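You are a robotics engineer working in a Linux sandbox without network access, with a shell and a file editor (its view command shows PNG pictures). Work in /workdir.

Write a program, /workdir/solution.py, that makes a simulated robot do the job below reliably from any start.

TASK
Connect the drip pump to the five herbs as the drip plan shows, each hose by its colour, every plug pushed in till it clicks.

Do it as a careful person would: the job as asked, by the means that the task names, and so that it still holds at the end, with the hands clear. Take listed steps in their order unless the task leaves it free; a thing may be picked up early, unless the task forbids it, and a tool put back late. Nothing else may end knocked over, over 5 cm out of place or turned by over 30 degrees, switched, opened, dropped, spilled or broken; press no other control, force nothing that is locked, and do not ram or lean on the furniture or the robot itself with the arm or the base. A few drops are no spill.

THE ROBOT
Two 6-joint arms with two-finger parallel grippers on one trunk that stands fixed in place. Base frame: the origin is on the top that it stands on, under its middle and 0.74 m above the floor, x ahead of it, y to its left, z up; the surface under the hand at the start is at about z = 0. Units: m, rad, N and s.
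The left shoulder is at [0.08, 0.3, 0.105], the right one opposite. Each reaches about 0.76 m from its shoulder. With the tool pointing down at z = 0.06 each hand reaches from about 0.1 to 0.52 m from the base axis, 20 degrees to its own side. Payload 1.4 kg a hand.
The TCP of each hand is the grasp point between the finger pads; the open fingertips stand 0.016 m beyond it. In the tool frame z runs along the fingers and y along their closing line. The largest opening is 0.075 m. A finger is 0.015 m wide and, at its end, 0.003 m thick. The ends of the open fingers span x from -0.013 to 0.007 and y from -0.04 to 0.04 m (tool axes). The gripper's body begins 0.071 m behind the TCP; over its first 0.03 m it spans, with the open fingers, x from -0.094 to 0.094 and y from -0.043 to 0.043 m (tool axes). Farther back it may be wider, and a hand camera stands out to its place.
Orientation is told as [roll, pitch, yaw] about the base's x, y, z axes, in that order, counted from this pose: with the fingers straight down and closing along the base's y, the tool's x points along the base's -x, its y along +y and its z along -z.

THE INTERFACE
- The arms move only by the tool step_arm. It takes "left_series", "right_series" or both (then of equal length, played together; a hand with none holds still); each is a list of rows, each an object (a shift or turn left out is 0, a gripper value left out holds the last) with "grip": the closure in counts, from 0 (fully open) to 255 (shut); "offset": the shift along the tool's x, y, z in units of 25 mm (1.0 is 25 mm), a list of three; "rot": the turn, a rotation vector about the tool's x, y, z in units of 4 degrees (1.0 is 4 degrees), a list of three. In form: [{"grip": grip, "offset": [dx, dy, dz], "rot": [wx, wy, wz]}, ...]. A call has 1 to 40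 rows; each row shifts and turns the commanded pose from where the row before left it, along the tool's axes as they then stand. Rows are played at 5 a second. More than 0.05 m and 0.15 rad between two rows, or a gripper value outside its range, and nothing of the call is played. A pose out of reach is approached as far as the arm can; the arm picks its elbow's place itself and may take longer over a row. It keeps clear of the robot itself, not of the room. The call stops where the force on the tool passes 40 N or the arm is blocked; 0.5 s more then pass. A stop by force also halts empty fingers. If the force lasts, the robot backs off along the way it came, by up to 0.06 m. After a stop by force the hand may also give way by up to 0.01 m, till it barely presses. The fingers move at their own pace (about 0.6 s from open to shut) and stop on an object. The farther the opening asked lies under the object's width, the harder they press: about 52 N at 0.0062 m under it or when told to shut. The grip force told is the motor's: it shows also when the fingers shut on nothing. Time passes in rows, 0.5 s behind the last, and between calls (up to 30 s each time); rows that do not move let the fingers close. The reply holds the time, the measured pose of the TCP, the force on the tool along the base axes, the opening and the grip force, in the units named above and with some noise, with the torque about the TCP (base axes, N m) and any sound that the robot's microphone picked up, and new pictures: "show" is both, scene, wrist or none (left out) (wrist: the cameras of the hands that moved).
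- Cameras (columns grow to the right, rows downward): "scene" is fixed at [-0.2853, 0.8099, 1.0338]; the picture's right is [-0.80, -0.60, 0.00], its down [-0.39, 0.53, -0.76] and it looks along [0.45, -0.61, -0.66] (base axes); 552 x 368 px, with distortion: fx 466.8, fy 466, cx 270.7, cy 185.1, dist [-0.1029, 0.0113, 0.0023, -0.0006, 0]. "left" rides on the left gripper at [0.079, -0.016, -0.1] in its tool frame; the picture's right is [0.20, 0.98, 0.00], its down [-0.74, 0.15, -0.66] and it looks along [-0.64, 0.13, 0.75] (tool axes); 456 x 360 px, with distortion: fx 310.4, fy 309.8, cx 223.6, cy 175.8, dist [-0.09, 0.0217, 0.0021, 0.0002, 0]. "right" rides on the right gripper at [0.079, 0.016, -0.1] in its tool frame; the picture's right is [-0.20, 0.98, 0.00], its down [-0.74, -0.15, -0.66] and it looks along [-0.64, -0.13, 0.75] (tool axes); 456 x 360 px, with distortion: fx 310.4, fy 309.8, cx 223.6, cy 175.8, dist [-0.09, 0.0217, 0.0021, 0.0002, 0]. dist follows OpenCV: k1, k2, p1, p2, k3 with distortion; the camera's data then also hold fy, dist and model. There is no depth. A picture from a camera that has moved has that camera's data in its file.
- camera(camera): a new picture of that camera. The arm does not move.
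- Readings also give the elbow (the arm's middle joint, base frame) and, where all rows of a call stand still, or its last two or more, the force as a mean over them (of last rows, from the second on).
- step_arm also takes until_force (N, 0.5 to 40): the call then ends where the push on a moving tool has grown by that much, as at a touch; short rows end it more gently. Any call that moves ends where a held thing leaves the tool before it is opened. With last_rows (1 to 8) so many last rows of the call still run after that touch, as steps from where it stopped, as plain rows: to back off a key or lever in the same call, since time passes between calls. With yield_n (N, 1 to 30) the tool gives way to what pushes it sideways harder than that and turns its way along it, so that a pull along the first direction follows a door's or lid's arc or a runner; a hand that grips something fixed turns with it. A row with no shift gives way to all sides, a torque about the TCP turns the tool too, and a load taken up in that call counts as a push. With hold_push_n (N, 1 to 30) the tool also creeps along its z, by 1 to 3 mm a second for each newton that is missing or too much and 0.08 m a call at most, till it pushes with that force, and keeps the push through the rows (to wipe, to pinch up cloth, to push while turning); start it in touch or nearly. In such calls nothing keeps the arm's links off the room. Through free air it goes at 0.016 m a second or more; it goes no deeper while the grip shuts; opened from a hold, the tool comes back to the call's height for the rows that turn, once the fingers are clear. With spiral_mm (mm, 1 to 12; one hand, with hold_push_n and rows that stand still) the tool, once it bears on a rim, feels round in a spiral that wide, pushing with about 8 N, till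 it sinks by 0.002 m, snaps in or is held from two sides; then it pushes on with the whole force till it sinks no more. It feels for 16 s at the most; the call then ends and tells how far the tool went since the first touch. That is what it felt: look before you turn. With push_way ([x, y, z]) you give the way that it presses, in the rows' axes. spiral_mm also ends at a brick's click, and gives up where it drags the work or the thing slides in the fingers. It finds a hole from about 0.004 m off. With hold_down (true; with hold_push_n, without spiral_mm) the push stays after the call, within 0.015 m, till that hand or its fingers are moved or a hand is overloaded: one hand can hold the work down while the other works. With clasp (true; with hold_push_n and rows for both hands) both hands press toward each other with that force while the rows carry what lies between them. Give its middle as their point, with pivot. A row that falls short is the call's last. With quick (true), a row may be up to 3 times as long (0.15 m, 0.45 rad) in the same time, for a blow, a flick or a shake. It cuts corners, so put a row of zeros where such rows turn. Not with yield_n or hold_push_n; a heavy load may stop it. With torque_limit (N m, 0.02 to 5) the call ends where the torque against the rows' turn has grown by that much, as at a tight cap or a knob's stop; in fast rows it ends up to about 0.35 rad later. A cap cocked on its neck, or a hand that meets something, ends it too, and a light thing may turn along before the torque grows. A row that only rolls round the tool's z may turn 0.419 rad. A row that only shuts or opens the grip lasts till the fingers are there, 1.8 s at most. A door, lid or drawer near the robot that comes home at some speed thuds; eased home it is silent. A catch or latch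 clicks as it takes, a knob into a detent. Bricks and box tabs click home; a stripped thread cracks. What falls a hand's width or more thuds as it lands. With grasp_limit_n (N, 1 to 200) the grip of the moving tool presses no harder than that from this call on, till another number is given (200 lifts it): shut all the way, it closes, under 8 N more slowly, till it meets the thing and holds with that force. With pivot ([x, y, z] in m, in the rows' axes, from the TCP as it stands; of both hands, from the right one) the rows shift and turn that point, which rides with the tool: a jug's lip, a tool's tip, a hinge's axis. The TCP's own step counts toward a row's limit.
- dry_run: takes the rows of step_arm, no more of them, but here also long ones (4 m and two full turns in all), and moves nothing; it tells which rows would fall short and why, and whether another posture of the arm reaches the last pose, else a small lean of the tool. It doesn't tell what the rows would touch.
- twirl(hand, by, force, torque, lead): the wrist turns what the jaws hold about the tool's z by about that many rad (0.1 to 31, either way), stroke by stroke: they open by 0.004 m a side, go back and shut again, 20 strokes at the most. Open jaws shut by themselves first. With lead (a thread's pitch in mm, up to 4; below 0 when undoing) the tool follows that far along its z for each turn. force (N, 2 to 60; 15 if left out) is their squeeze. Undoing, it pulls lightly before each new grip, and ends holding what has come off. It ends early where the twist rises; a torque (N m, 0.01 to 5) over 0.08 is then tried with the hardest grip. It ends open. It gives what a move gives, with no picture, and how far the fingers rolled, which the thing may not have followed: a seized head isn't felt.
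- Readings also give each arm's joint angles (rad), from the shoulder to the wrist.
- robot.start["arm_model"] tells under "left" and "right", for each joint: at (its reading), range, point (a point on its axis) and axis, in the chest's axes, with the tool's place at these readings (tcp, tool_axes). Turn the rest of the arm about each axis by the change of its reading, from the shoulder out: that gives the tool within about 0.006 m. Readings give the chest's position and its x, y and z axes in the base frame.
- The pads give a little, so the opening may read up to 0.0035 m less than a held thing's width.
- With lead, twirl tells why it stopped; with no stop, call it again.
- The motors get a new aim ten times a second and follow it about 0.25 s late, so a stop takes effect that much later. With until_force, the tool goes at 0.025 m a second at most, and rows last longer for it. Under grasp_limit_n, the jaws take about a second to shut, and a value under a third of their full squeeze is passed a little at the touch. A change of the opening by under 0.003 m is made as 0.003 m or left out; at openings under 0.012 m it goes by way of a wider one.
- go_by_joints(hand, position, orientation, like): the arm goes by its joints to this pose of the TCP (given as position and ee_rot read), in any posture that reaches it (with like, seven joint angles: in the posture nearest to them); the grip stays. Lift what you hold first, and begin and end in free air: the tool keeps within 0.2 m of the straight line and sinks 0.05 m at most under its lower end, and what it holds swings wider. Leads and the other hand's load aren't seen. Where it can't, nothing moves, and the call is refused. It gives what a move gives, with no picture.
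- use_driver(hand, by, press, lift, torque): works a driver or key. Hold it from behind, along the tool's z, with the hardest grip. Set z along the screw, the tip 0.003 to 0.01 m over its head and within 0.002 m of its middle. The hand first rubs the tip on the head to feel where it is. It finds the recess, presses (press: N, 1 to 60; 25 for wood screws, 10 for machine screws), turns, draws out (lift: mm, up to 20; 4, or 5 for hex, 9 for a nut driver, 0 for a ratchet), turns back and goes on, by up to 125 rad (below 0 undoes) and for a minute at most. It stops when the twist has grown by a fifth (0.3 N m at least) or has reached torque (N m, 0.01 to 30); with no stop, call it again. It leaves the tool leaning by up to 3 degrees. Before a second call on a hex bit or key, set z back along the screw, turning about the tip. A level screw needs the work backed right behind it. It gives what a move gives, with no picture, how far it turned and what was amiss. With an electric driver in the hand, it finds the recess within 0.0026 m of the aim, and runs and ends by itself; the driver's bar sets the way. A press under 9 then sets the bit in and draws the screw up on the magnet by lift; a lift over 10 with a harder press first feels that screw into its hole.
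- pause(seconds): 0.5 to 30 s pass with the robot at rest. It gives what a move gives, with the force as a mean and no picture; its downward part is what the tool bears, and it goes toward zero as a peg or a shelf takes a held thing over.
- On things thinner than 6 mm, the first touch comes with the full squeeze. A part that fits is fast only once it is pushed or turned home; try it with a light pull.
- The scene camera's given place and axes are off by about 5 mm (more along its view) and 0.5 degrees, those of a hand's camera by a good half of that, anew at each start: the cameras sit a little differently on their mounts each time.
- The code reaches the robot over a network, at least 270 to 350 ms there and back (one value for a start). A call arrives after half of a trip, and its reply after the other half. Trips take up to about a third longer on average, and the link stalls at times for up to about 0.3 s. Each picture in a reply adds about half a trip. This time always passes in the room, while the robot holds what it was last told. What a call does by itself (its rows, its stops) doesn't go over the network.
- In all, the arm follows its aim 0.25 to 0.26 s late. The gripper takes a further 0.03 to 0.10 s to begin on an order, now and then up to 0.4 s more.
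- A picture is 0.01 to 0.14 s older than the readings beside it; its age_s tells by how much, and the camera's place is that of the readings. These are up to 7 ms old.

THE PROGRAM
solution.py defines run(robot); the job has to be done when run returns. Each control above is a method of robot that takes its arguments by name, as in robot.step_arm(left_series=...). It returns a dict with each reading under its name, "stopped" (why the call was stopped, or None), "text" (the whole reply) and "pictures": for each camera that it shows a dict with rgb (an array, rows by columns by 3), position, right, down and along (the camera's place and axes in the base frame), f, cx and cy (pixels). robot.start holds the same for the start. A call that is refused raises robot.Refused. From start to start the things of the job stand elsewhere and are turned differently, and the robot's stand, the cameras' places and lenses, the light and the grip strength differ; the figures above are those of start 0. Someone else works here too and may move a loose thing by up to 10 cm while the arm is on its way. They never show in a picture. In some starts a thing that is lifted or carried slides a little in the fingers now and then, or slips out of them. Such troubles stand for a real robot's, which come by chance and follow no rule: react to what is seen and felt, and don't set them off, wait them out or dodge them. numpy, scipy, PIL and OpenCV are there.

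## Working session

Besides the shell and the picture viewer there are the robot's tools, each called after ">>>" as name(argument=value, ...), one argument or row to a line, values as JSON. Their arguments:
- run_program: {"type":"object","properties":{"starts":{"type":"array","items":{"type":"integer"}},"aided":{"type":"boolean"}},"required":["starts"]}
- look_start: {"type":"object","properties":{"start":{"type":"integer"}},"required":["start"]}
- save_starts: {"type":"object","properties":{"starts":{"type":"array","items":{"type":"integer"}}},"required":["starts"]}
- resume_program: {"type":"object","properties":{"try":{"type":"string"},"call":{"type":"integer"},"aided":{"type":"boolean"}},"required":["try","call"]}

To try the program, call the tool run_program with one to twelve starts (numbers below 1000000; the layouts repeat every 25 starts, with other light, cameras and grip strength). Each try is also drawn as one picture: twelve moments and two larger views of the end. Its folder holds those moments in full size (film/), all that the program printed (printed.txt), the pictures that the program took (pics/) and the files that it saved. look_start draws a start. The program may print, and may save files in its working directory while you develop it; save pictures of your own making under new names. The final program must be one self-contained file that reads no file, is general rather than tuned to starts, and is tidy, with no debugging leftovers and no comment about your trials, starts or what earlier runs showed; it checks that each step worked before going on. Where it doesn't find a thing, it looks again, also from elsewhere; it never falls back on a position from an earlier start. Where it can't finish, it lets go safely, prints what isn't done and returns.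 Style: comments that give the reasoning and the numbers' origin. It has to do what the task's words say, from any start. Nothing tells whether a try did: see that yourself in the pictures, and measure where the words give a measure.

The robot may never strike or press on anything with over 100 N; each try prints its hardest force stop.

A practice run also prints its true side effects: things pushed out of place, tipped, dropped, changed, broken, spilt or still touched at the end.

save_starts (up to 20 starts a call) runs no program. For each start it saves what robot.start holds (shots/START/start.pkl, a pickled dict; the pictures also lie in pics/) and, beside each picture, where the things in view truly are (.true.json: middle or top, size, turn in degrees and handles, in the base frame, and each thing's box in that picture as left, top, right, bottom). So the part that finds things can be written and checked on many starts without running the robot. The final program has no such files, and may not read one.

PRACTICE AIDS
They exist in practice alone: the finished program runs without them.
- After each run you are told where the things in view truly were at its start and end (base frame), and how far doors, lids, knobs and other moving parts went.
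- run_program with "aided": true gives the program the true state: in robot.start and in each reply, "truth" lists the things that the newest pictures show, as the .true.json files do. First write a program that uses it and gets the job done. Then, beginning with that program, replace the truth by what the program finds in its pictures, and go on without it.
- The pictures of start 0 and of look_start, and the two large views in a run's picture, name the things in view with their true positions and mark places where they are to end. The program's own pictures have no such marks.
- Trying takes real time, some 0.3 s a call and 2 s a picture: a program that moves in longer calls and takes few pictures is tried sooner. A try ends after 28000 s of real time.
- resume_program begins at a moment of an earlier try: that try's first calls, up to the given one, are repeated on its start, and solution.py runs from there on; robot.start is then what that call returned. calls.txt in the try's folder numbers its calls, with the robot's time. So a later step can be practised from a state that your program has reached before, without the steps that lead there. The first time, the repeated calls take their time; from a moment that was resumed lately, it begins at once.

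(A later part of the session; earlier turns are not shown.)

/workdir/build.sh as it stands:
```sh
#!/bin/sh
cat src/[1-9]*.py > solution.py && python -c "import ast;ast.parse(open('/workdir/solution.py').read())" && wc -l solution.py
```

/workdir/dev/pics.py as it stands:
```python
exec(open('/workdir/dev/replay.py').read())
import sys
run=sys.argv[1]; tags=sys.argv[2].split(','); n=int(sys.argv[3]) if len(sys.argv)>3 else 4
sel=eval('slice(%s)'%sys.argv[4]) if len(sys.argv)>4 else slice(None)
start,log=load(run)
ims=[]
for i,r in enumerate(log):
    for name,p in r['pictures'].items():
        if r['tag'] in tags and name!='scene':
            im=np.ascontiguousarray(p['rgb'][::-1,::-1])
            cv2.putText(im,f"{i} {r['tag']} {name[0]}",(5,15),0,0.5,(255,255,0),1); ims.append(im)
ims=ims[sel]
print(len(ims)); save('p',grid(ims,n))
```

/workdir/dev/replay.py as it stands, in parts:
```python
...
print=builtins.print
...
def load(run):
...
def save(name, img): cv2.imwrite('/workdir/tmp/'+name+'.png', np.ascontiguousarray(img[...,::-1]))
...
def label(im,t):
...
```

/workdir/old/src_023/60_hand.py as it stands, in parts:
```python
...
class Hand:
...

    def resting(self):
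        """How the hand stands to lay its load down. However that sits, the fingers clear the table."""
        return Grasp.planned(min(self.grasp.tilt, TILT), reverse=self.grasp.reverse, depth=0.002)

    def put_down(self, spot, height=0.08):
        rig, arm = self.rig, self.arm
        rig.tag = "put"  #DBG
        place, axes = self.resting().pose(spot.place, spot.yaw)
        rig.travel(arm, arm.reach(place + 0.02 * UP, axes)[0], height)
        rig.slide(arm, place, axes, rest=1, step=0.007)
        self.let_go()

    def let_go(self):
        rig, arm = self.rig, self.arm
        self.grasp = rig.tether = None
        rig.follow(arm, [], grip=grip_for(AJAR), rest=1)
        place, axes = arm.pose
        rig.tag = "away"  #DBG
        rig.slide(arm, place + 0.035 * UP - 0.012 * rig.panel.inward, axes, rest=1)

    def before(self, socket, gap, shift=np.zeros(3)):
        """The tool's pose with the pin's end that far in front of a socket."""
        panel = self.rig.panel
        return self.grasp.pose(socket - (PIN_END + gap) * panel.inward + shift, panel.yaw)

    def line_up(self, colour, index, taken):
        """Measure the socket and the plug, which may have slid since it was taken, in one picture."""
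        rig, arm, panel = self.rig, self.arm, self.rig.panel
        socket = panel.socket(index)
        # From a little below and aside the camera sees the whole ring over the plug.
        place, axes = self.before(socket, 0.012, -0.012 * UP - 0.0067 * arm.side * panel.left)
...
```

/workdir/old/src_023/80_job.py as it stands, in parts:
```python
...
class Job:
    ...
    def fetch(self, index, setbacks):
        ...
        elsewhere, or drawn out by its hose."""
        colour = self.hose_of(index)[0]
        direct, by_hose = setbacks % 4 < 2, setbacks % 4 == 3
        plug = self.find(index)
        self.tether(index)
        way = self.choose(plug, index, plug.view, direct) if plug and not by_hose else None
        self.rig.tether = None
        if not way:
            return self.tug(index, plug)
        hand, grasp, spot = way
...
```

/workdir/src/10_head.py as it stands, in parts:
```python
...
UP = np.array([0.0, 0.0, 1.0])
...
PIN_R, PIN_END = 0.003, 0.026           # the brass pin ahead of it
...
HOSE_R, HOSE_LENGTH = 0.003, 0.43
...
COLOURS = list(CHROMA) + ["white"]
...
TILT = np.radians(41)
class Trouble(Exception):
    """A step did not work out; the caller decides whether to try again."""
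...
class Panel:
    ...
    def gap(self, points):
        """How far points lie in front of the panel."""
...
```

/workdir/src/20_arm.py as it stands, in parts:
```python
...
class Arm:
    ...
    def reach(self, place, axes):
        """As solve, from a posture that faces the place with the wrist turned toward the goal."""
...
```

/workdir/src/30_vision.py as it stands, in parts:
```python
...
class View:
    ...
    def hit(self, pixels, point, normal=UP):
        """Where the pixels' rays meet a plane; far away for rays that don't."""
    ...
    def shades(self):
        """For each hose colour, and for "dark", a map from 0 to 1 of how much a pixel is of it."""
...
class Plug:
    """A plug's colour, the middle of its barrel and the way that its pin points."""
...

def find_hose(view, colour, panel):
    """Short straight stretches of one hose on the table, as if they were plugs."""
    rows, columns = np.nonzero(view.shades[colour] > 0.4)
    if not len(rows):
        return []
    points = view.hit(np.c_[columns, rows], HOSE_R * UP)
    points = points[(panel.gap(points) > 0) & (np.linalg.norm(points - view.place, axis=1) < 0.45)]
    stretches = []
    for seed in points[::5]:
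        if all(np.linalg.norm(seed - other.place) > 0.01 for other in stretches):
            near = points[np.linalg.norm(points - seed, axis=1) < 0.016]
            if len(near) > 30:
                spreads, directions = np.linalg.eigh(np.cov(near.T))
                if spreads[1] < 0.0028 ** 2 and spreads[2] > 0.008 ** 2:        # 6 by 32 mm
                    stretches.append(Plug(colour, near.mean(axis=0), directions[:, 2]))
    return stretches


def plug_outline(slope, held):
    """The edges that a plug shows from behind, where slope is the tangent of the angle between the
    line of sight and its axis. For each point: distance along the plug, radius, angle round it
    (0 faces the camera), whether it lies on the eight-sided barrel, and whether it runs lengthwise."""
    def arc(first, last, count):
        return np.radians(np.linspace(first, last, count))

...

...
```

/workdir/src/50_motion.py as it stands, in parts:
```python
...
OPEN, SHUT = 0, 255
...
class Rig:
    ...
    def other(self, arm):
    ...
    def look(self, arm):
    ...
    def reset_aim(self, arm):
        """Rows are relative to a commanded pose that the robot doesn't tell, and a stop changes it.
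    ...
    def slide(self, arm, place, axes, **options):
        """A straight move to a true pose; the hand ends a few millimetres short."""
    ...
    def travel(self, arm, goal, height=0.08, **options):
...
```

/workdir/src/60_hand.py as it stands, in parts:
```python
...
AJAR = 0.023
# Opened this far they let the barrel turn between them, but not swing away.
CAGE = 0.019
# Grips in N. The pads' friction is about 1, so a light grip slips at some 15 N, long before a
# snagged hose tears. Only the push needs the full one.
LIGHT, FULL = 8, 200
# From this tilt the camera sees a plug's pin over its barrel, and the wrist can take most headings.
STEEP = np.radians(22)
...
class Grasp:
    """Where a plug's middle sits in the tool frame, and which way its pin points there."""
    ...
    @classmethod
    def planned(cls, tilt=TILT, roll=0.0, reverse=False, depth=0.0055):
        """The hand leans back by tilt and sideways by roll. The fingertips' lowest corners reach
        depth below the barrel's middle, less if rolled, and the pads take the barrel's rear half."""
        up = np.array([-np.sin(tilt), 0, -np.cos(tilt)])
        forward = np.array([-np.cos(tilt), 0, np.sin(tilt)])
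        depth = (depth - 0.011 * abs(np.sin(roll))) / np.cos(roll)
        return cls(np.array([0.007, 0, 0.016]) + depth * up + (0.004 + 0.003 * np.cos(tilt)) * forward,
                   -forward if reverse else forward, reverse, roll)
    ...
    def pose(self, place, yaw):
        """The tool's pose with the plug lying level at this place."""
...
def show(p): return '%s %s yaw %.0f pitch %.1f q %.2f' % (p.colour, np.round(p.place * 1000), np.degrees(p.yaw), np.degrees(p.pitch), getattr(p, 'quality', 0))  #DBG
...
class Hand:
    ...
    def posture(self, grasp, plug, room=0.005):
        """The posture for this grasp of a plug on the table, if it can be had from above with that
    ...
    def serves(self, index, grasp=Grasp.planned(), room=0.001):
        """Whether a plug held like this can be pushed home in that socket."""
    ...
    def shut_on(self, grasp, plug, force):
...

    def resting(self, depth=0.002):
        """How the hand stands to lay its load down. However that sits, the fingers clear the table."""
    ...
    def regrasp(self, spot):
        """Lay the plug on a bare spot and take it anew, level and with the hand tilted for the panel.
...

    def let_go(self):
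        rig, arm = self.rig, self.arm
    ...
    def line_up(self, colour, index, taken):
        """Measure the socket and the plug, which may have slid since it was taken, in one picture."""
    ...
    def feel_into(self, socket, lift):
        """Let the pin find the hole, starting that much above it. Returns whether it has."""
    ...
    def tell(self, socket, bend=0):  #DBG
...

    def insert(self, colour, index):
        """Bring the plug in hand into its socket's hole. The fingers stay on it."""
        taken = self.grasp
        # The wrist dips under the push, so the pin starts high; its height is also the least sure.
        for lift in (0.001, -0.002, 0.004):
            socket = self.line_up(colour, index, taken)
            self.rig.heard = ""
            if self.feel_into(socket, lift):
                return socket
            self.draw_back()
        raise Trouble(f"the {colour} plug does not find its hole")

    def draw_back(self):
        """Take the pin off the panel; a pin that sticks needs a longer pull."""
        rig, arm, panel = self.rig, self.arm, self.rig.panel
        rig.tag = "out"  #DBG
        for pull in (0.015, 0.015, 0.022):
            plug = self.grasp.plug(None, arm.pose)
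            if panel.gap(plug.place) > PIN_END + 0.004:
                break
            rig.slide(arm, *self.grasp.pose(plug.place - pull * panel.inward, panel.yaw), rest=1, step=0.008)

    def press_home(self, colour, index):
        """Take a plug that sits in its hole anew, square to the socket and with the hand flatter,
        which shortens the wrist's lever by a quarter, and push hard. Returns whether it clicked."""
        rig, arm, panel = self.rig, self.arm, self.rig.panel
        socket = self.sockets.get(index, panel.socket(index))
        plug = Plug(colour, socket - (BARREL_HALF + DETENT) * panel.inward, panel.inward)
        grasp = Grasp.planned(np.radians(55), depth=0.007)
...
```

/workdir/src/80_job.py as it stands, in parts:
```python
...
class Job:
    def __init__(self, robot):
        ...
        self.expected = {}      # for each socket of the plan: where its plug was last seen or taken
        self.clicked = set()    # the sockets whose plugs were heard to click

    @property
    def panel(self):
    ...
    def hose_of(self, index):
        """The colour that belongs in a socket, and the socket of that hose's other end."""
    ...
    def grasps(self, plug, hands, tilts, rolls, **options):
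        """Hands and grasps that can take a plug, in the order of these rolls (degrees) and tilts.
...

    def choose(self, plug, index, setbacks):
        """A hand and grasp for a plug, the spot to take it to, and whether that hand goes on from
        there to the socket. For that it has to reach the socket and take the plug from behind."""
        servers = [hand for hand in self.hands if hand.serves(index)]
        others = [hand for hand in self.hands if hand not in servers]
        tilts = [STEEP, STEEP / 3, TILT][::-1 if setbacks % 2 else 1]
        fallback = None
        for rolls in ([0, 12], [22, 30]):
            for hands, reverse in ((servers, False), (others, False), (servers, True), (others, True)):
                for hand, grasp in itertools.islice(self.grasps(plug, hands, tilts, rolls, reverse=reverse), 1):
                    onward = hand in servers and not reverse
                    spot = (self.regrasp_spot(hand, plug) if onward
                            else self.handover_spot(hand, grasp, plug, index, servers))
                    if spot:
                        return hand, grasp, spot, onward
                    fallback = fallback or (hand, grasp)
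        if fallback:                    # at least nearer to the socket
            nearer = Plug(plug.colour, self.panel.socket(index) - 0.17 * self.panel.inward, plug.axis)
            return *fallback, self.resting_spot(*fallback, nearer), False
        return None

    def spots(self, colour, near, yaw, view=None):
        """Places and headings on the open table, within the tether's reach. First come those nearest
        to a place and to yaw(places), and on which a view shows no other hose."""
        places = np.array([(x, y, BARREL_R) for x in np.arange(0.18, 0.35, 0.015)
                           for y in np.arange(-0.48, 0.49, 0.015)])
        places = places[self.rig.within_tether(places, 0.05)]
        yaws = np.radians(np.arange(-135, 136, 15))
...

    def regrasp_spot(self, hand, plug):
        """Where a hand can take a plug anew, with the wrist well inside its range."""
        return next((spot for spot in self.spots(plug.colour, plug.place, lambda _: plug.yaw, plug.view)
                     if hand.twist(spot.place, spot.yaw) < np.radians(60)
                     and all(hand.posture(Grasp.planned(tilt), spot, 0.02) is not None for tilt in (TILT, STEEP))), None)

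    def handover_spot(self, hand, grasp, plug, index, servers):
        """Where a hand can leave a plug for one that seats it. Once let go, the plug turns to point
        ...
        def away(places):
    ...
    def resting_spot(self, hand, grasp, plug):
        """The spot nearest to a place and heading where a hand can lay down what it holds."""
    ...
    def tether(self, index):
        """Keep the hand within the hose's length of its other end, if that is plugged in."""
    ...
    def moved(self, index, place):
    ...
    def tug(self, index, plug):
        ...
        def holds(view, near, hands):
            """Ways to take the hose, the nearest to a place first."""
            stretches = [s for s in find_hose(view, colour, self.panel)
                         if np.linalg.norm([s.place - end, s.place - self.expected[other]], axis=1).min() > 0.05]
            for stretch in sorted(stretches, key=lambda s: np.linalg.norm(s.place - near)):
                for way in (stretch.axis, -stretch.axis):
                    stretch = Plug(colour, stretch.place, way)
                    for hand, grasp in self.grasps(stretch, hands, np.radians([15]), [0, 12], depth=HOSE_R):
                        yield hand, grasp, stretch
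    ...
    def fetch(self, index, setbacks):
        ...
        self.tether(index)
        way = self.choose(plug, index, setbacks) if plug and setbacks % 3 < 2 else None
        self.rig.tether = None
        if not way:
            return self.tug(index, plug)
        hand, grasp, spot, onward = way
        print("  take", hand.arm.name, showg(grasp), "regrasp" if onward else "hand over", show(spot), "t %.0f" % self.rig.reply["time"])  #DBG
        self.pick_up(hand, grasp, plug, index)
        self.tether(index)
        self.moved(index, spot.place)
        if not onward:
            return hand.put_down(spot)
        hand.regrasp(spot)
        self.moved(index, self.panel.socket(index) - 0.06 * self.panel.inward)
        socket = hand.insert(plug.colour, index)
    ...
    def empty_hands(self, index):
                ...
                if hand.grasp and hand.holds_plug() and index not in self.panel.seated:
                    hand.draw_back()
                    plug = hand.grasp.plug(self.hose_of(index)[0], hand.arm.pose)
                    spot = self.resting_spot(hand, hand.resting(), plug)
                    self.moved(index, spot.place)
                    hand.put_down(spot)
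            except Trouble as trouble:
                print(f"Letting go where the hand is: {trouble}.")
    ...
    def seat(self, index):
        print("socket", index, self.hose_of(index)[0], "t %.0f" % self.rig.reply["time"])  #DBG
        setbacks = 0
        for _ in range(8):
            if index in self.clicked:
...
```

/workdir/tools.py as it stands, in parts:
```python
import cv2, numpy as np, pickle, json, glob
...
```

```bash
cd /workdir && grep -vE "^(      settle|   (expect|ring|now|seen|near|miss|caged))" runs/025_start6/dbg.txt | cut -c1-150 | sed -n 6,110p
```

```text
socket 9 green t 119
  found green [ 420. -142.    8.] yaw -69 pitch 0.0 q 0.00 match 0.90 0.71 0.62 moved 1
  tug right green [383. -45.   3.] yaw 117 pitch 0.0 q 0.00 seat [ 0.1  0.  17.1] tilt 15.0 skew 0.0 roll -12
   gap 0.0205 to green [210.  15.   8.] yaw 120 pitch 0.0 q 0.00
Trying again: the fingers did not close on the green hose alone.
  found green [ 422. -144.    8.] yaw -69 pitch 0.0 q 0.00 match 0.91 0.64 0.65 moved 2
  tug right green [385. -50.   3.] yaw 119 pitch 0.0 q 0.00 seat [ 0.1  0.  17.1] tilt 15.0 skew 0.0 roll -12
   gap 0.0046 to green [210.   0.   8.] yaw 120 pitch 0.0 q 0.00
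  found green [256. -93.   8.] yaw -59 pitch 0.0 q 0.00 match 0.88 0.73 0.52 moved 52
  take right seat [-0.6  0.  11.4] tilt 7.3 skew 0.0 roll 0 regrasp green [330. -60.   8.] yaw -15 pitch 0.0 q 0.00 t 181
   fit  green [256. -95.   8.] yaw -60 pitch -1.3 q 0.57 ERR [ 1. -2. -0.] pitch -1.3
   slid? q 0.41 -> 0.41 [ 1.9  1.1 -0.5]
   in hand seat [ 0.2  1.1 15.5] tilt 41.5 skew 0.1 roll 0 q 0.41 turned 0.1 q 0.41 ERR [-10.   3.   4.] pitch -0.3
   spiral None tip [-10.1  -3.8 -13.4] twist [ 0.4 11.   0.7] F [3. 0. 1.] 
   slid? q 0.38 -> 0.39 [4.9 0.1 0.7]
   in hand seat [-1.1  0.5 14.6] tilt 41.7 skew 0.3 roll 0 q 0.38 turned 10.5 q 0.43 ERR [-8.  3.  2.] pitch -12.0
Trying again: the green plug sits badly in the fingers.
  found green [ 354. -293.    8.] yaw -22 pitch 0.0 q 0.00 match 0.84 0.50 0.69 moved 25
  take right seat [-1.3  0.  16. ] tilt 41.0 skew 0.0 roll 0 regrasp green [ 345. -315.    8.] yaw -15 pitch 0.0 q 0.00 t 263
   fit  green [ 356. -296.    8.] yaw -22 pitch -2.8 q 0.59 ERR [ 2. -1. -0.] pitch -0.8
   in hand seat [ 0.2  0.1 16. ] tilt 41.4 skew 0.2 roll 0 q 0.44 turned -4.7 q 0.47 ERR [-1.  1.  3.] pitch 7.0
   spiral None tip [ -3.8   0.7 -14.5] twist [-2.9 14.3  0.7] F [ 2. -0. -0.] 
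   in hand seat [ 0.3  0.  16. ] tilt 41.5 skew 0.2 roll 0 q 0.46 turned -0.7 q 0.47 ERR [-1.  3.  3.] pitch 6.7
   spiral None tip [ -1.   -1.6 -18.1] twist [-2.9 14.   1.7] F [-5.  1.  0.] 
   in hand seat [ 0.7 -0.  15.7] tilt 41.6 skew 0.4 roll 0 q 0.45 turned -1.7 q 0.48 ERR [-1.  2.  3.] pitch 7.0
   spiral None tip [ -1.5  -6.3 -15.5] twist [ 0.5 13.8  0.5] F [-5.  1. -2.] 
Trying again: the green plug does not find its hole.
  found green [ 355. -308.    8.] yaw -27 pitch 0.0 q 0.00 match 0.81 0.41 0.46 moved 25
  tug right green [ 304. -276.    3.] yaw -34 pitch -0.0 q 0.00 seat [-0.4  0.  14.9] tilt 15.0 skew 0.0 roll 0
Trying again: the right arm stopped in row 4 (right hand): the force on the tool passed its limit at 49 N (the readings are from after the stop); the 
  found green [ 357. -316.    8.] yaw -33 pitch 0.0 q 0.00 match 0.83 0.40 0.55 moved 9
  take right seat [-1.3  0.  16. ] tilt 41.0 skew 0.0 roll 0 regrasp green [ 345. -345.    8.] yaw -15 pitch 0.0 q 0.00 t 409
   fit  green [ 358. -317.    7.] yaw -33 pitch -5.3 q 0.61 ERR [ 3. -0. -2.] pitch -0.3
   in hand seat [-4.2 -0.4 15.4] tilt 40.5 skew 0.2 roll 0 q 0.45 turned 2.7 q 0.47 ERR [-0.  3.  1.] pitch 2.3
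   spiral None tip [ -2.   -1.  -20.7] twist [-3.7 12.8  2. ] F [ 3. -0.  0.] 
   in hand seat [-4.2 -0.4 15.1] tilt 40.4 skew 0.0 roll 0 q 0.44 turned 2.4 q 0.46 ERR [-1.  2.  2.] pitch 2.2
   spiral None tip [ -1.7  -2.  -15.9] twist [-3.9 13.7  2.4] F [2. 2. 0.] 
   slid? q 0.41 -> 0.42 [ 0.1 -0.1  0.8]
   in hand seat [-4.1 -0.2 15.3] tilt 40.3 skew 0.1 roll 0 q 0.41 turned 2.3 q 0.43 ERR [0. 2. 2.] pitch 2.1
   spiral None tip [ -2.1  -7.4 -16.9] twist [-0.4 12.9  0.7] F [2. 1. 0.] 
Trying again: the green plug does not find its hole.
  found green [ 354. -308.    8.] yaw -23 pitch 0.0 q 0.00 match 0.82 0.30 0.51 moved 25
  take right seat [-1.3  0.  13.4] tilt 22.0 skew 0.0 roll 0 regrasp green [ 345. -330.    8.] yaw -15 pitch 0.0 q 0.00 t 542
   fit  green [ 356. -310.    8.] yaw -24 pitch -6.9 q 0.62 ERR [ 3. -1. -1.] pitch 0.1
   in hand seat [ 0.4  0.4 15.3] tilt 41.4 skew 0.2 roll 0 q 0.43 turned -0.8 q 0.43 ERR [-7.  2.  3.] pitch 0.9
   spiral None tip [-4.1  0.3 -4.5] twist [-3.6 11.7 -0.4] F [-0. -1. -0.] 
   slid? q 0.32 -> 0.34 [ 5.6 -1.  -3.1]
   in hand seat [ 0.7  0.2 16.3] tilt 41.2 skew -0.0 roll 0 q 0.32 turned -12.1 q 0.41 ERR [-6.  3.  5.] pitch 15.1
   spiral None tip [ -6.7  -1.9 -18.2] twist [-1.  10.5  1.3] F [ 2.  0. -0.] 
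   in hand seat [ 0.6  0.7 16. ] tilt 41.2 skew 0.0 roll 0 q 0.47 turned 0.4 q 0.47 ERR [-5.  2.  2.] pitch 2.0
   spiral None tip [ 5.1 -1.  -3. ] twist [-0.4 13.1  1.4] F [2. 0. 0.] 
Trying again: the right arm stopped in row 2 (right hand): the force on the tool passed its limit at 40 N (the readings are from after the stop); the 
Letting go where the hand is: the right arm stopped in row 2 (right hand): the force on the tool passed its limit at 40 N (the readings are from after
   no route -0.009 0.116
  tug right green [ 358. -267.    3.] yaw -24 pitch -0.0 q 0.00 seat [ 0.1  0.  17.1] tilt 15.0 skew 0.0 roll 12
   gap 0.0049 to green [ 180. -225.    8.] yaw -30 pitch 0.0 q 0.00
Trying again: the right arm fell short of its goal.
socket 4 green t 764
  found green [168.  37.   8.] yaw 83 pitch 0.0 q 0.00 match 0.87 0.70 0.67 moved 149
  take right seat [-1.3  0.  13.4] tilt 22.0 skew 0.0 roll 0 regrasp green [195.  15.   8.] yaw 90 pitch 0.0 q 0.00 t 780
   fit  green [168.  38.   8.] yaw 85 pitch 3.9 q 0.46 ERR [ 2.  5. -1.] pitch 1.9
   in hand seat [-0.9  0.1 15.4] tilt 40.6 skew -0.1 roll 0 q 0.45 turned 4.3 q 0.50 ERR [-1.  1. -1.] pitch -7.7
   spiral sank tip [ 4.6  0.3 -4.5] twist [-1.4 11.4  3.2] F [-1. -0.  0.] 
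     F 4  tip [ 4.1  1.5 -3. ] twist [-0.3  0.6  1.7] F [1. 2. 6.]  [ 0.1 -0.2 -0.7]
     F 10  tip [ 4.2  1.4 -2.7] twist [-0.2  0.4  1.1] F [-3. -2. -2.]  [ 0.2 -0.4 -1.1]
     F 16  tip [ 4.   1.6 -2.8] twist [0.  0.4 0.6] F [-8. -3. -2.]  [ 0.2 -0.5 -1.4]
     F 16 rock tip [ 5.2  0.8 -1.5] twist [ 1.2 -1.  -2. ] F [-19.  -4.  -4.]  [-0.3 -0.1 -0.6]
     F 21  tip [ 5.7  1.2 -1.2] twist [ 0.9  0.2 -1.2] F [-23.  -5.  -6.]  [-0.6 -0.2 -0.1]
     F 21 rock tip [ 9.3  1.2 -0.6] twist [ 0.6 -0.6 -1.1] F [-21.  -4.  -9.] heard: snap [-0.9  0.   0.4]
     F 2  tip [ 9.7  0.3 -0.2] twist [-0.4 -0.2 -0.3] F [-3. -1. -2.] heard: snap [-0.7  0.1  0.5]
  check 4 green [419. -79.  50.] yaw 0 pitch -0.4 q 0.62 out -0.2 share 0.93 ERR [1. 1. 0.] pitch -1.4
    ring q 0.33
```

```bash
cd /workdir && cat dev/trace.py | head -30; python dev/trace.py 025_start6 385 408 150 | cut -c1-260; python dev/pics.py 025_start6 hose,hover 4 > /dev/null; python - <<'EOF'
exec(open('/workdir/dev/replay.py').read())
start,log=load('025_start6')
ims=[]
for i,r in enumerate(log):
    if 375<r['time']<412 or r['time']<170 and r['tag'] in('hose',):
        for name,p in r['pictures'].items():
            if name!='scene': ims.append(label(p['rgb'],f"{i} {r['tag']} t{r['time']:.0f}"))
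save('p',grid(ims,4))
for r in log:
    if r['tag']=='spiral' and 'first touch' in r['text']: print([l for l in r['text'].splitlines() if 'first touch' in l][0][:400]); 
EOF
```

```text
exec(open('/workdir/dev/replay.py').read())
import sys
run=sys.argv[1]; t0=float(sys.argv[2]); t1=float(sys.argv[3])
start,log=load(run)
arms=[Arm(start,n) for n in ('left','right')]
prev=None
for i,r in enumerate(log):
    if t0<=r['time']<=t1:
        s=f"{i} t{r['time']:.0f} {r['tag']:7s}"
        for k,a in enumerate(arms):
            a.note(r); a.calibration=r['cals'][k]
            if prev is None or np.abs(np.subtract(prev[a.name+'_joint angles'],r[a.name+'_joint angles'])).max()>0.003 or abs(prev[a.name+'_finger_gap']-a.opening)>0.002:
                aim=r['aims'][k]; p,ax=a.pose
                s+=f" {a.name[0]} {np.round(p*1000).astype(int)} q{np.round(a.q,2)} lag {np.linalg.norm(aim[0]-a.read[0])*1000:.0f}mm {np.degrees(np.linalg.norm(turn_vector(aim[1]@a.read[1].T))):.0f}d g{a.opening*1000:.0f} F{np.round(r[a.name+'_ft_force']).astype(int)}"
        extra=[l for l in r['text'].splitlines() if not l.startswith(('left_','right_','time','chest','picture'))]
        print(s, (' | '.join(extra))[:int(sys.argv[4]) if len(sys.argv)>4 else 150])
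    prev=r
125 t386 put     r [ 336 -285   24] q[ 0.07 -0.34  2.67  0.08  1.64  0.13] lag 3mm 1d g14 F[-1 -2  5] right joints allow a turn about the tool's z of: [1.92, -2.269]
126 t387 put     r [ 335 -285   23] q[ 0.07 -0.33  2.68  0.08  1.64  0.13] lag 0mm 1d g24 F[ 1 -2  2] right joints allow a turn about the tool's z of: [1.92, -2.269]
127 t388 away    r [ 324 -285   58] q[ 0.07 -0.48  2.61  0.28  1.63  0.13] lag 2mm 1d g24 F[ 0 -1 -4] right joints allow a turn about the tool's z of: [2.094, -2.269]
128 t392 find    r [ 277 -288  149] q[ 0.05 -0.21  1.92  1.26  1.6   0.11] lag 2mm 1d g75 F[-3  1 -3] right joints allow a turn about the tool's z of: [2.094, -2.269]
129 t394 find    r [ 275 -235  150] q[ 0.27 -0.18  1.89  1.27  1.6   0.18] lag 2mm 1d g75 F[-3 -1 -2] right joints allow a turn about the tool's z of: [1.92, -2.443]
130 t399 hover   r [ 299 -272   70] q[ 0.1  -0.15  2.18  0.92  1.75  0.74] lag 2mm 1d g23 F[0 0 2] right joints allow a turn about the tool's z of: [1.222, -2.967]
131 t401 hose    r [ 294 -276   36] q[ 0.1  -0.13  2.31  0.77  1.76  0.73] lag 3mm 1d g23 F[0 1 2] right joints allow a turn about the tool's z of: [1.396, -2.967]
132 t401 hose    right joints allow a turn about the tool's z of: [1.396, -2.967]
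133 t404 hose    r [ 292 -276   32] q[ 0.1  -0.14  2.33  0.75  1.75  0.72] lag 16mm 1d g23 F[1 0 6] right joints allow a turn about the tool's z of: [1.222, -2.967] | stops so far: 1, the hardest at 49 N | stopped in row 4 (right hand): the force on 
134 t405 hose    r [ 290 -276   32] q[ 0.1  -0.13  2.32  0.76  1.75  0.72] lag 2mm 1d g23 F[-3  0  4] stops so far: 1, the hardest at 49 N
the right tool went since the first touch: [0.0027, -0.0035, -0.0039]
the right tool went since the first touch: [0.0036, -0.0006, -0.0015]
the right tool went since the first touch: [0.0036, 0.0011, 0.0016]
the right tool went since the first touch: [0.0037, -0.0033, -0.0028]
the right tool went since the first touch: [0.0022, -0.002, -0.0055]
the right tool went since the first touch: [0.0025, -0.0013, 0.0039]
the right tool went since the first touch: [0.0021, -0.0045, -0.002]
the right tool went since the first touch: [0.0058, -0.0009, 0.0039]
the right tool went since the first touch: [0.0027, -0.0031, -0.0056]
the right tool went since the first touch: [0.0077, -0.0008, 0.0013]
the right tool went since the first touch: [0.0059, -0.0007, 0.005]
```

View /workdir/tmp/p.png

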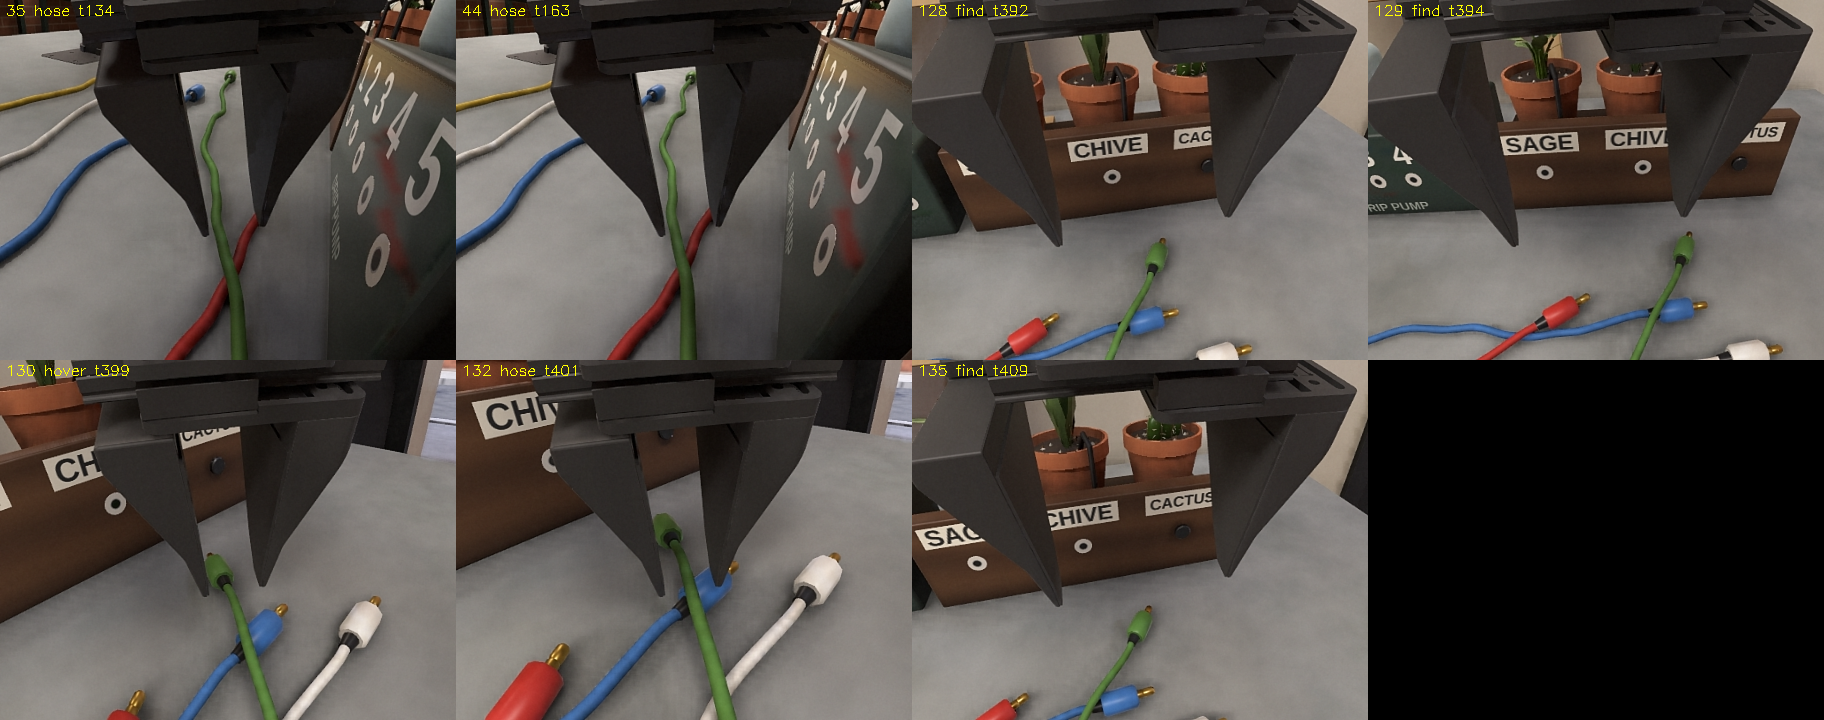

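```bash
cd /workdir
python - <<'EOF'
import re
s=open('src/60_hand.py').read()
s=s.replace('''# Opened this far they let the barrel turn between them, but not swing away.
CAGE = 0.019
# Grips in N. The pads' friction is about 1, so a light grip slips at some 15 N, long before a
# snagged hose tears. Only the push needs the full one.
LIGHT, FULL = 8, 200
''','''# Grips in N. The pads' friction is about 1, so the table turns a plug in a loose grip, and a light
# one slips at some 15 N, long before a snagged hose tears. Only the push needs the full one.
LOOSE, LIGHT, FULL = 1.5, 8, 200
''')
s=s.replace('''    def planned(cls, tilt=TILT, roll=0.0, reverse=False, depth=0.0055):
        """The hand leans back by tilt and sideways by roll. The fingertips' lowest corners reach
        depth below the barrel's middle, less if rolled, and the pads take the barrel's rear half."""''','''    def planned(cls, tilt=TILT, roll=0.0, reverse=False, depth=0.0055, room=0.0055):
        """The hand leans back by tilt and sideways by roll. The pads take the barrel's rear half and
        reach depth below its middle, or as far as the lower finger can with that much room."""''')
s=s.replace('''        depth = (depth - 0.011 * abs(np.sin(roll))) / np.cos(roll)
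''','''        if roll:
            depth = min(depth, (room - 0.011 * abs(np.sin(roll))) / np.cos(roll))
''')
a=s.index('    def resting(self, depth=0.002):'); b=s.index('    def let_go(self):')
s=s[:a]+'''    def resting(self):
        """How the hand stands to lay its load down. However that sits, the fingers clear the table."""
        return Grasp.planned(min(self.grasp.tilt, TILT), reverse=self.grasp.reverse, depth=0.002)

    def lower(self, place, axes, height=0.08):
        rig, arm = self.rig, self.arm
        rig.tag = "put"  #DBG
        rig.travel(arm, arm.reach(place + 0.02 * UP, axes)[0], height)
        rig.slide(arm, place, axes, rest=1, step=0.007)

    def put_down(self, spot, height=0.08):
        self.lower(*self.resting().pose(spot.place, spot.yaw), height)
        self.let_go()

    def press_flat(self, spot):
        """Turn a steeply taken plug in the fingers to the tilt that the panel needs, by pressing it
        on a bare spot of the table. It is never let go, as its hose would swing it round."""
        rig, arm = self.rig, self.arm
        flat = Grasp.planned(depth=0.007)
        place, axes = flat.pose(spot.place, spot.yaw)
        self.lower(place + 0.007 * UP, axes)
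        # The wrist gives 1.5 mm per newton, so this presses with some 4 N.
        rig.tag = "flat"  #DBG
        rig.slide(arm, place - 0.006 * UP, axes, rest=2, step=0.005, grip=SHUT, grasp_limit_n=LOOSE)
        print("   pressed", np.round((arm.pose[0] - place) * 1000, 1), "grip", rig.reply[arm.name + "_grasp_force"], "F", np.round(arm.force), [(t["centre"][2], t["tilt"]) for t in rig.reply.get("truth", []) if t["name"] == spot.colour + " plug" and np.linalg.norm(t["centre"] - spot.place) < 0.04])  #DBG
        rig.look(arm)  #DBG
        self.shut_on(flat, Plug(spot.colour, flat.plug(None, arm.pose).place, spot.axis), LIGHT)
        rig.slide(arm, place + 0.01 * UP, axes)

'''+s[b:]
a=s.index('    def insert(self, colour, index):'); b=s.index('    def press_home(self')
s=s[:a]+'''    def insert(self, colour, index):
        """Bring the plug in hand into its socket's hole. The fingers stay on it."""
        taken = self.grasp
        # The wrist dips under the push, so the pin finds the hole from 1 mm below to 4 mm above.
        # Its height is also the least sure, so further tries start higher and lower.
        for lift in (0.0015, 0.0045, -0.0005):
            socket = self.line_up(colour, index, taken)
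            self.rig.heard = ""
            if self.feel_into(socket, lift) or not self.draw_back():
                return socket
        raise Trouble(f"the {colour} plug does not find its hole")

    def draw_back(self):
        """Take the pin off the panel. Returns False if it sticks in a hole."""
        rig, arm, panel = self.rig, self.arm, self.rig.panel
        rig.tag = "out"  #DBG
        for _ in range(2):
            plug = self.grasp.plug(None, arm.pose)
            if panel.gap(plug.place) > PIN_END + 0.004:
                break
            rig.slide(arm, *self.grasp.pose(plug.place - 0.014 * panel.inward, panel.yaw), rest=2, step=0.008)
            print("   out lag", np.round(arm.command - arm.q, 3), self.tell(plug.place + PIN_END * plug.axis))  #DBG
            if np.abs(arm.command - arm.q).max() > 0.06:        # some 6 N bend the wrist that far
                rig.reset_aim(arm)
                return False
        return True

'''+s[b:]
open('src/60_hand.py','w').write(s)

s=open('src/80_job.py').read()
a=s.index('    def choose(self'); b=s.index('    def spots(self')
s=s[:a]+'''    def choose(self, plug, index, setbacks):
        """A hand and grasp for a plug, a spot to take it to, if any, and whether that hand goes on
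        to the socket. For that it has to reach the socket and take the plug from behind."""
        servers = [hand for hand in self.hands if hand.serves(index)]
        others = [hand for hand in self.hands if hand not in servers]
        if setbacks % 2 == 0:           # after a setback the other way gets its turn
            for hand, grasp in self.grasps(plug, servers, [TILT], [0]):
                return hand, grasp, None, True
        fallback = None
        for rolls in ([0, 12], [22, 30]):
            for hands, reverse in ((servers, False), (others, False), (servers, True), (others, True)):
                onward = hands is servers and not reverse
                # Pressing flat pushes the plug further up between the fingers, so that needs room.
                ways = self.grasps(plug, hands, [STEEP, STEEP / 3, TILT], rolls, reverse=reverse,
                                   depth=0.003 if onward else 0.0055)
                for hand, grasp in itertools.islice(ways, 1):
                    spot = (self.pressing_spot(hand, plug) if onward
                            else self.handover_spot(hand, grasp, plug, index, servers))
                    if spot:
                        return hand, grasp, spot, onward
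                    fallback = fallback or (hand, grasp)
        if fallback:                    # at least nearer to the socket
            nearer = Plug(plug.colour, self.panel.socket(index) - 0.17 * self.panel.inward, plug.axis)
            return *fallback, self.resting_spot(*fallback, nearer), False
        return None

'''+s[b:]
s=s.replace('''    def regrasp_spot(self, hand, plug):
        """Where a hand can take a plug anew, with the wrist well inside its range."""''','''    def pressing_spot(self, hand, plug):
        """Where a hand can press a plug flat, with the wrist well inside its range."""''')
s=s.replace('''                     and all(hand.posture(Grasp.planned(tilt), spot, 0.02) is not None for tilt in (TILT, STEEP))), None)''','''                     and hand.posture(Grasp.planned(), spot, 0.02) is not None), None)''')
s=s.replace("[0, 12], depth=HOSE_R):","[0, 12], depth=HOSE_R, room=HOSE_R):")
s=s.replace('''        way = self.choose(plug, index, setbacks) if plug and setbacks % 3 < 2 else None
        self.rig.tether = None
        if not way:
            return self.tug(index, plug)
''','''        way = self.choose(plug, index, setbacks) if plug and self.missed < 2 else None
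        self.rig.tether = None
        if not way:
            self.missed = 0
            return self.tug(index, plug)
''')
s=s.replace('''"regrasp" if onward else "hand over", show(spot), "t''','''"onward" if onward else "hand over", spot and show(spot), "t''')
s=s.replace('''        self.pick_up(hand, grasp, plug, index)
        self.tether(index)
        self.moved(index, spot.place)
        if not onward:
            return hand.put_down(spot)
        hand.regrasp(spot)
''','''        self.missed += 1
        self.pick_up(hand, grasp, plug, index)
        self.missed = 0
        self.tether(index)
        if spot:
            self.moved(index, spot.place)
            if not onward:
                return hand.put_down(spot)
            hand.press_flat(spot)
''')
s=s.replace('''        self.clicked = set()    # the sockets whose plugs were heard to click
''','''        self.clicked = set()    # the sockets whose plugs were heard to click
        self.missed = 0         # how often in a row the plug at hand could not be taken
''')
s=s.replace('''        setbacks = 0
        for _ in range(8):''','''        setbacks = self.missed = 0
        for _ in range(8):''')
s=s.replace('''                    hand.draw_back()
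                    plug = hand.grasp.plug(self.hose_of(index)[0], hand.arm.pose)
                    spot = self.resting_spot(hand, hand.resting(), plug)
                    self.moved(index, spot.place)
                    hand.put_down(spot)
''','''                    colour = self.hose_of(index)[0]
                    if hand.draw_back():
                        spot = self.resting_spot(hand, hand.resting(), hand.grasp.plug(colour, hand.arm.pose))
                        self.moved(index, spot.place)
                        hand.put_down(spot)
                    else:
                        self.panel.seated[index] = colour
''')
open('src/80_job.py','w').write(s)

s=open('src/30_vision.py').read()
a=s.index('def find_hose('); b=s.index('def plug_outline(')
s=s[:a]+'''def find_hose(view, colour, panel):
    """Short straight stretches of one hose on the table, as if they were plugs. The crowding of each
    is the area in square centimetres that other hoses and plugs take within the fingers' reach."""
    def on_table(shade):
        rows, columns = np.nonzero(shade > 0.4)
        points = view.hit(np.c_[columns, rows], HOSE_R * UP) if len(rows) else np.zeros((0, 3))
        return points[(panel.gap(points) > 0) & (np.linalg.norm(points - view.place, axis=1) < 0.45)]

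    points = on_table(view.shades[colour])
    others = on_table(np.max([view.shades[other] for other in COLOURS if other != colour], axis=0))
    stretches = []
    for seed in points[::5]:
        if all(np.linalg.norm(seed - other.place) > 0.01 for other in stretches):
            near = points[np.linalg.norm(points - seed, axis=1) < 0.016]
            if len(near) > 30:
                spreads, directions = np.linalg.eigh(np.cov(near.T))
                if spreads[1] < 0.0028 ** 2 and spreads[2] > 0.008 ** 2:        # 6 by 32 mm
                    stretch = Plug(colour, near.mean(axis=0), directions[:, 2])
                    stretch.crowding = 1.9 * np.sum(np.linalg.norm(others - stretch.place, axis=1) < 0.022) / len(near)
                    stretches.append(stretch)
    return stretches


'''+s[b:]
open('src/30_vision.py','w').write(s)
s=open('src/80_job.py').read()
s=s.replace('''            """Ways to take the hose, the nearest to a place first."""''','''            """Ways to take the hose, those nearest to a place and clear of other hoses first."""''')
s=s.replace("key=lambda s: np.linalg.norm(s.place - near)):","key=lambda s: np.linalg.norm(s.place - near) + 0.15 * s.crowding):")
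open('src/80_job.py','w').write(s)
EOF
grep -n "CAGE\|regrasp" src/*.py | grep -v DBG; ./build.sh && python -c "import solution"
```

```text
1768 solution.py
```

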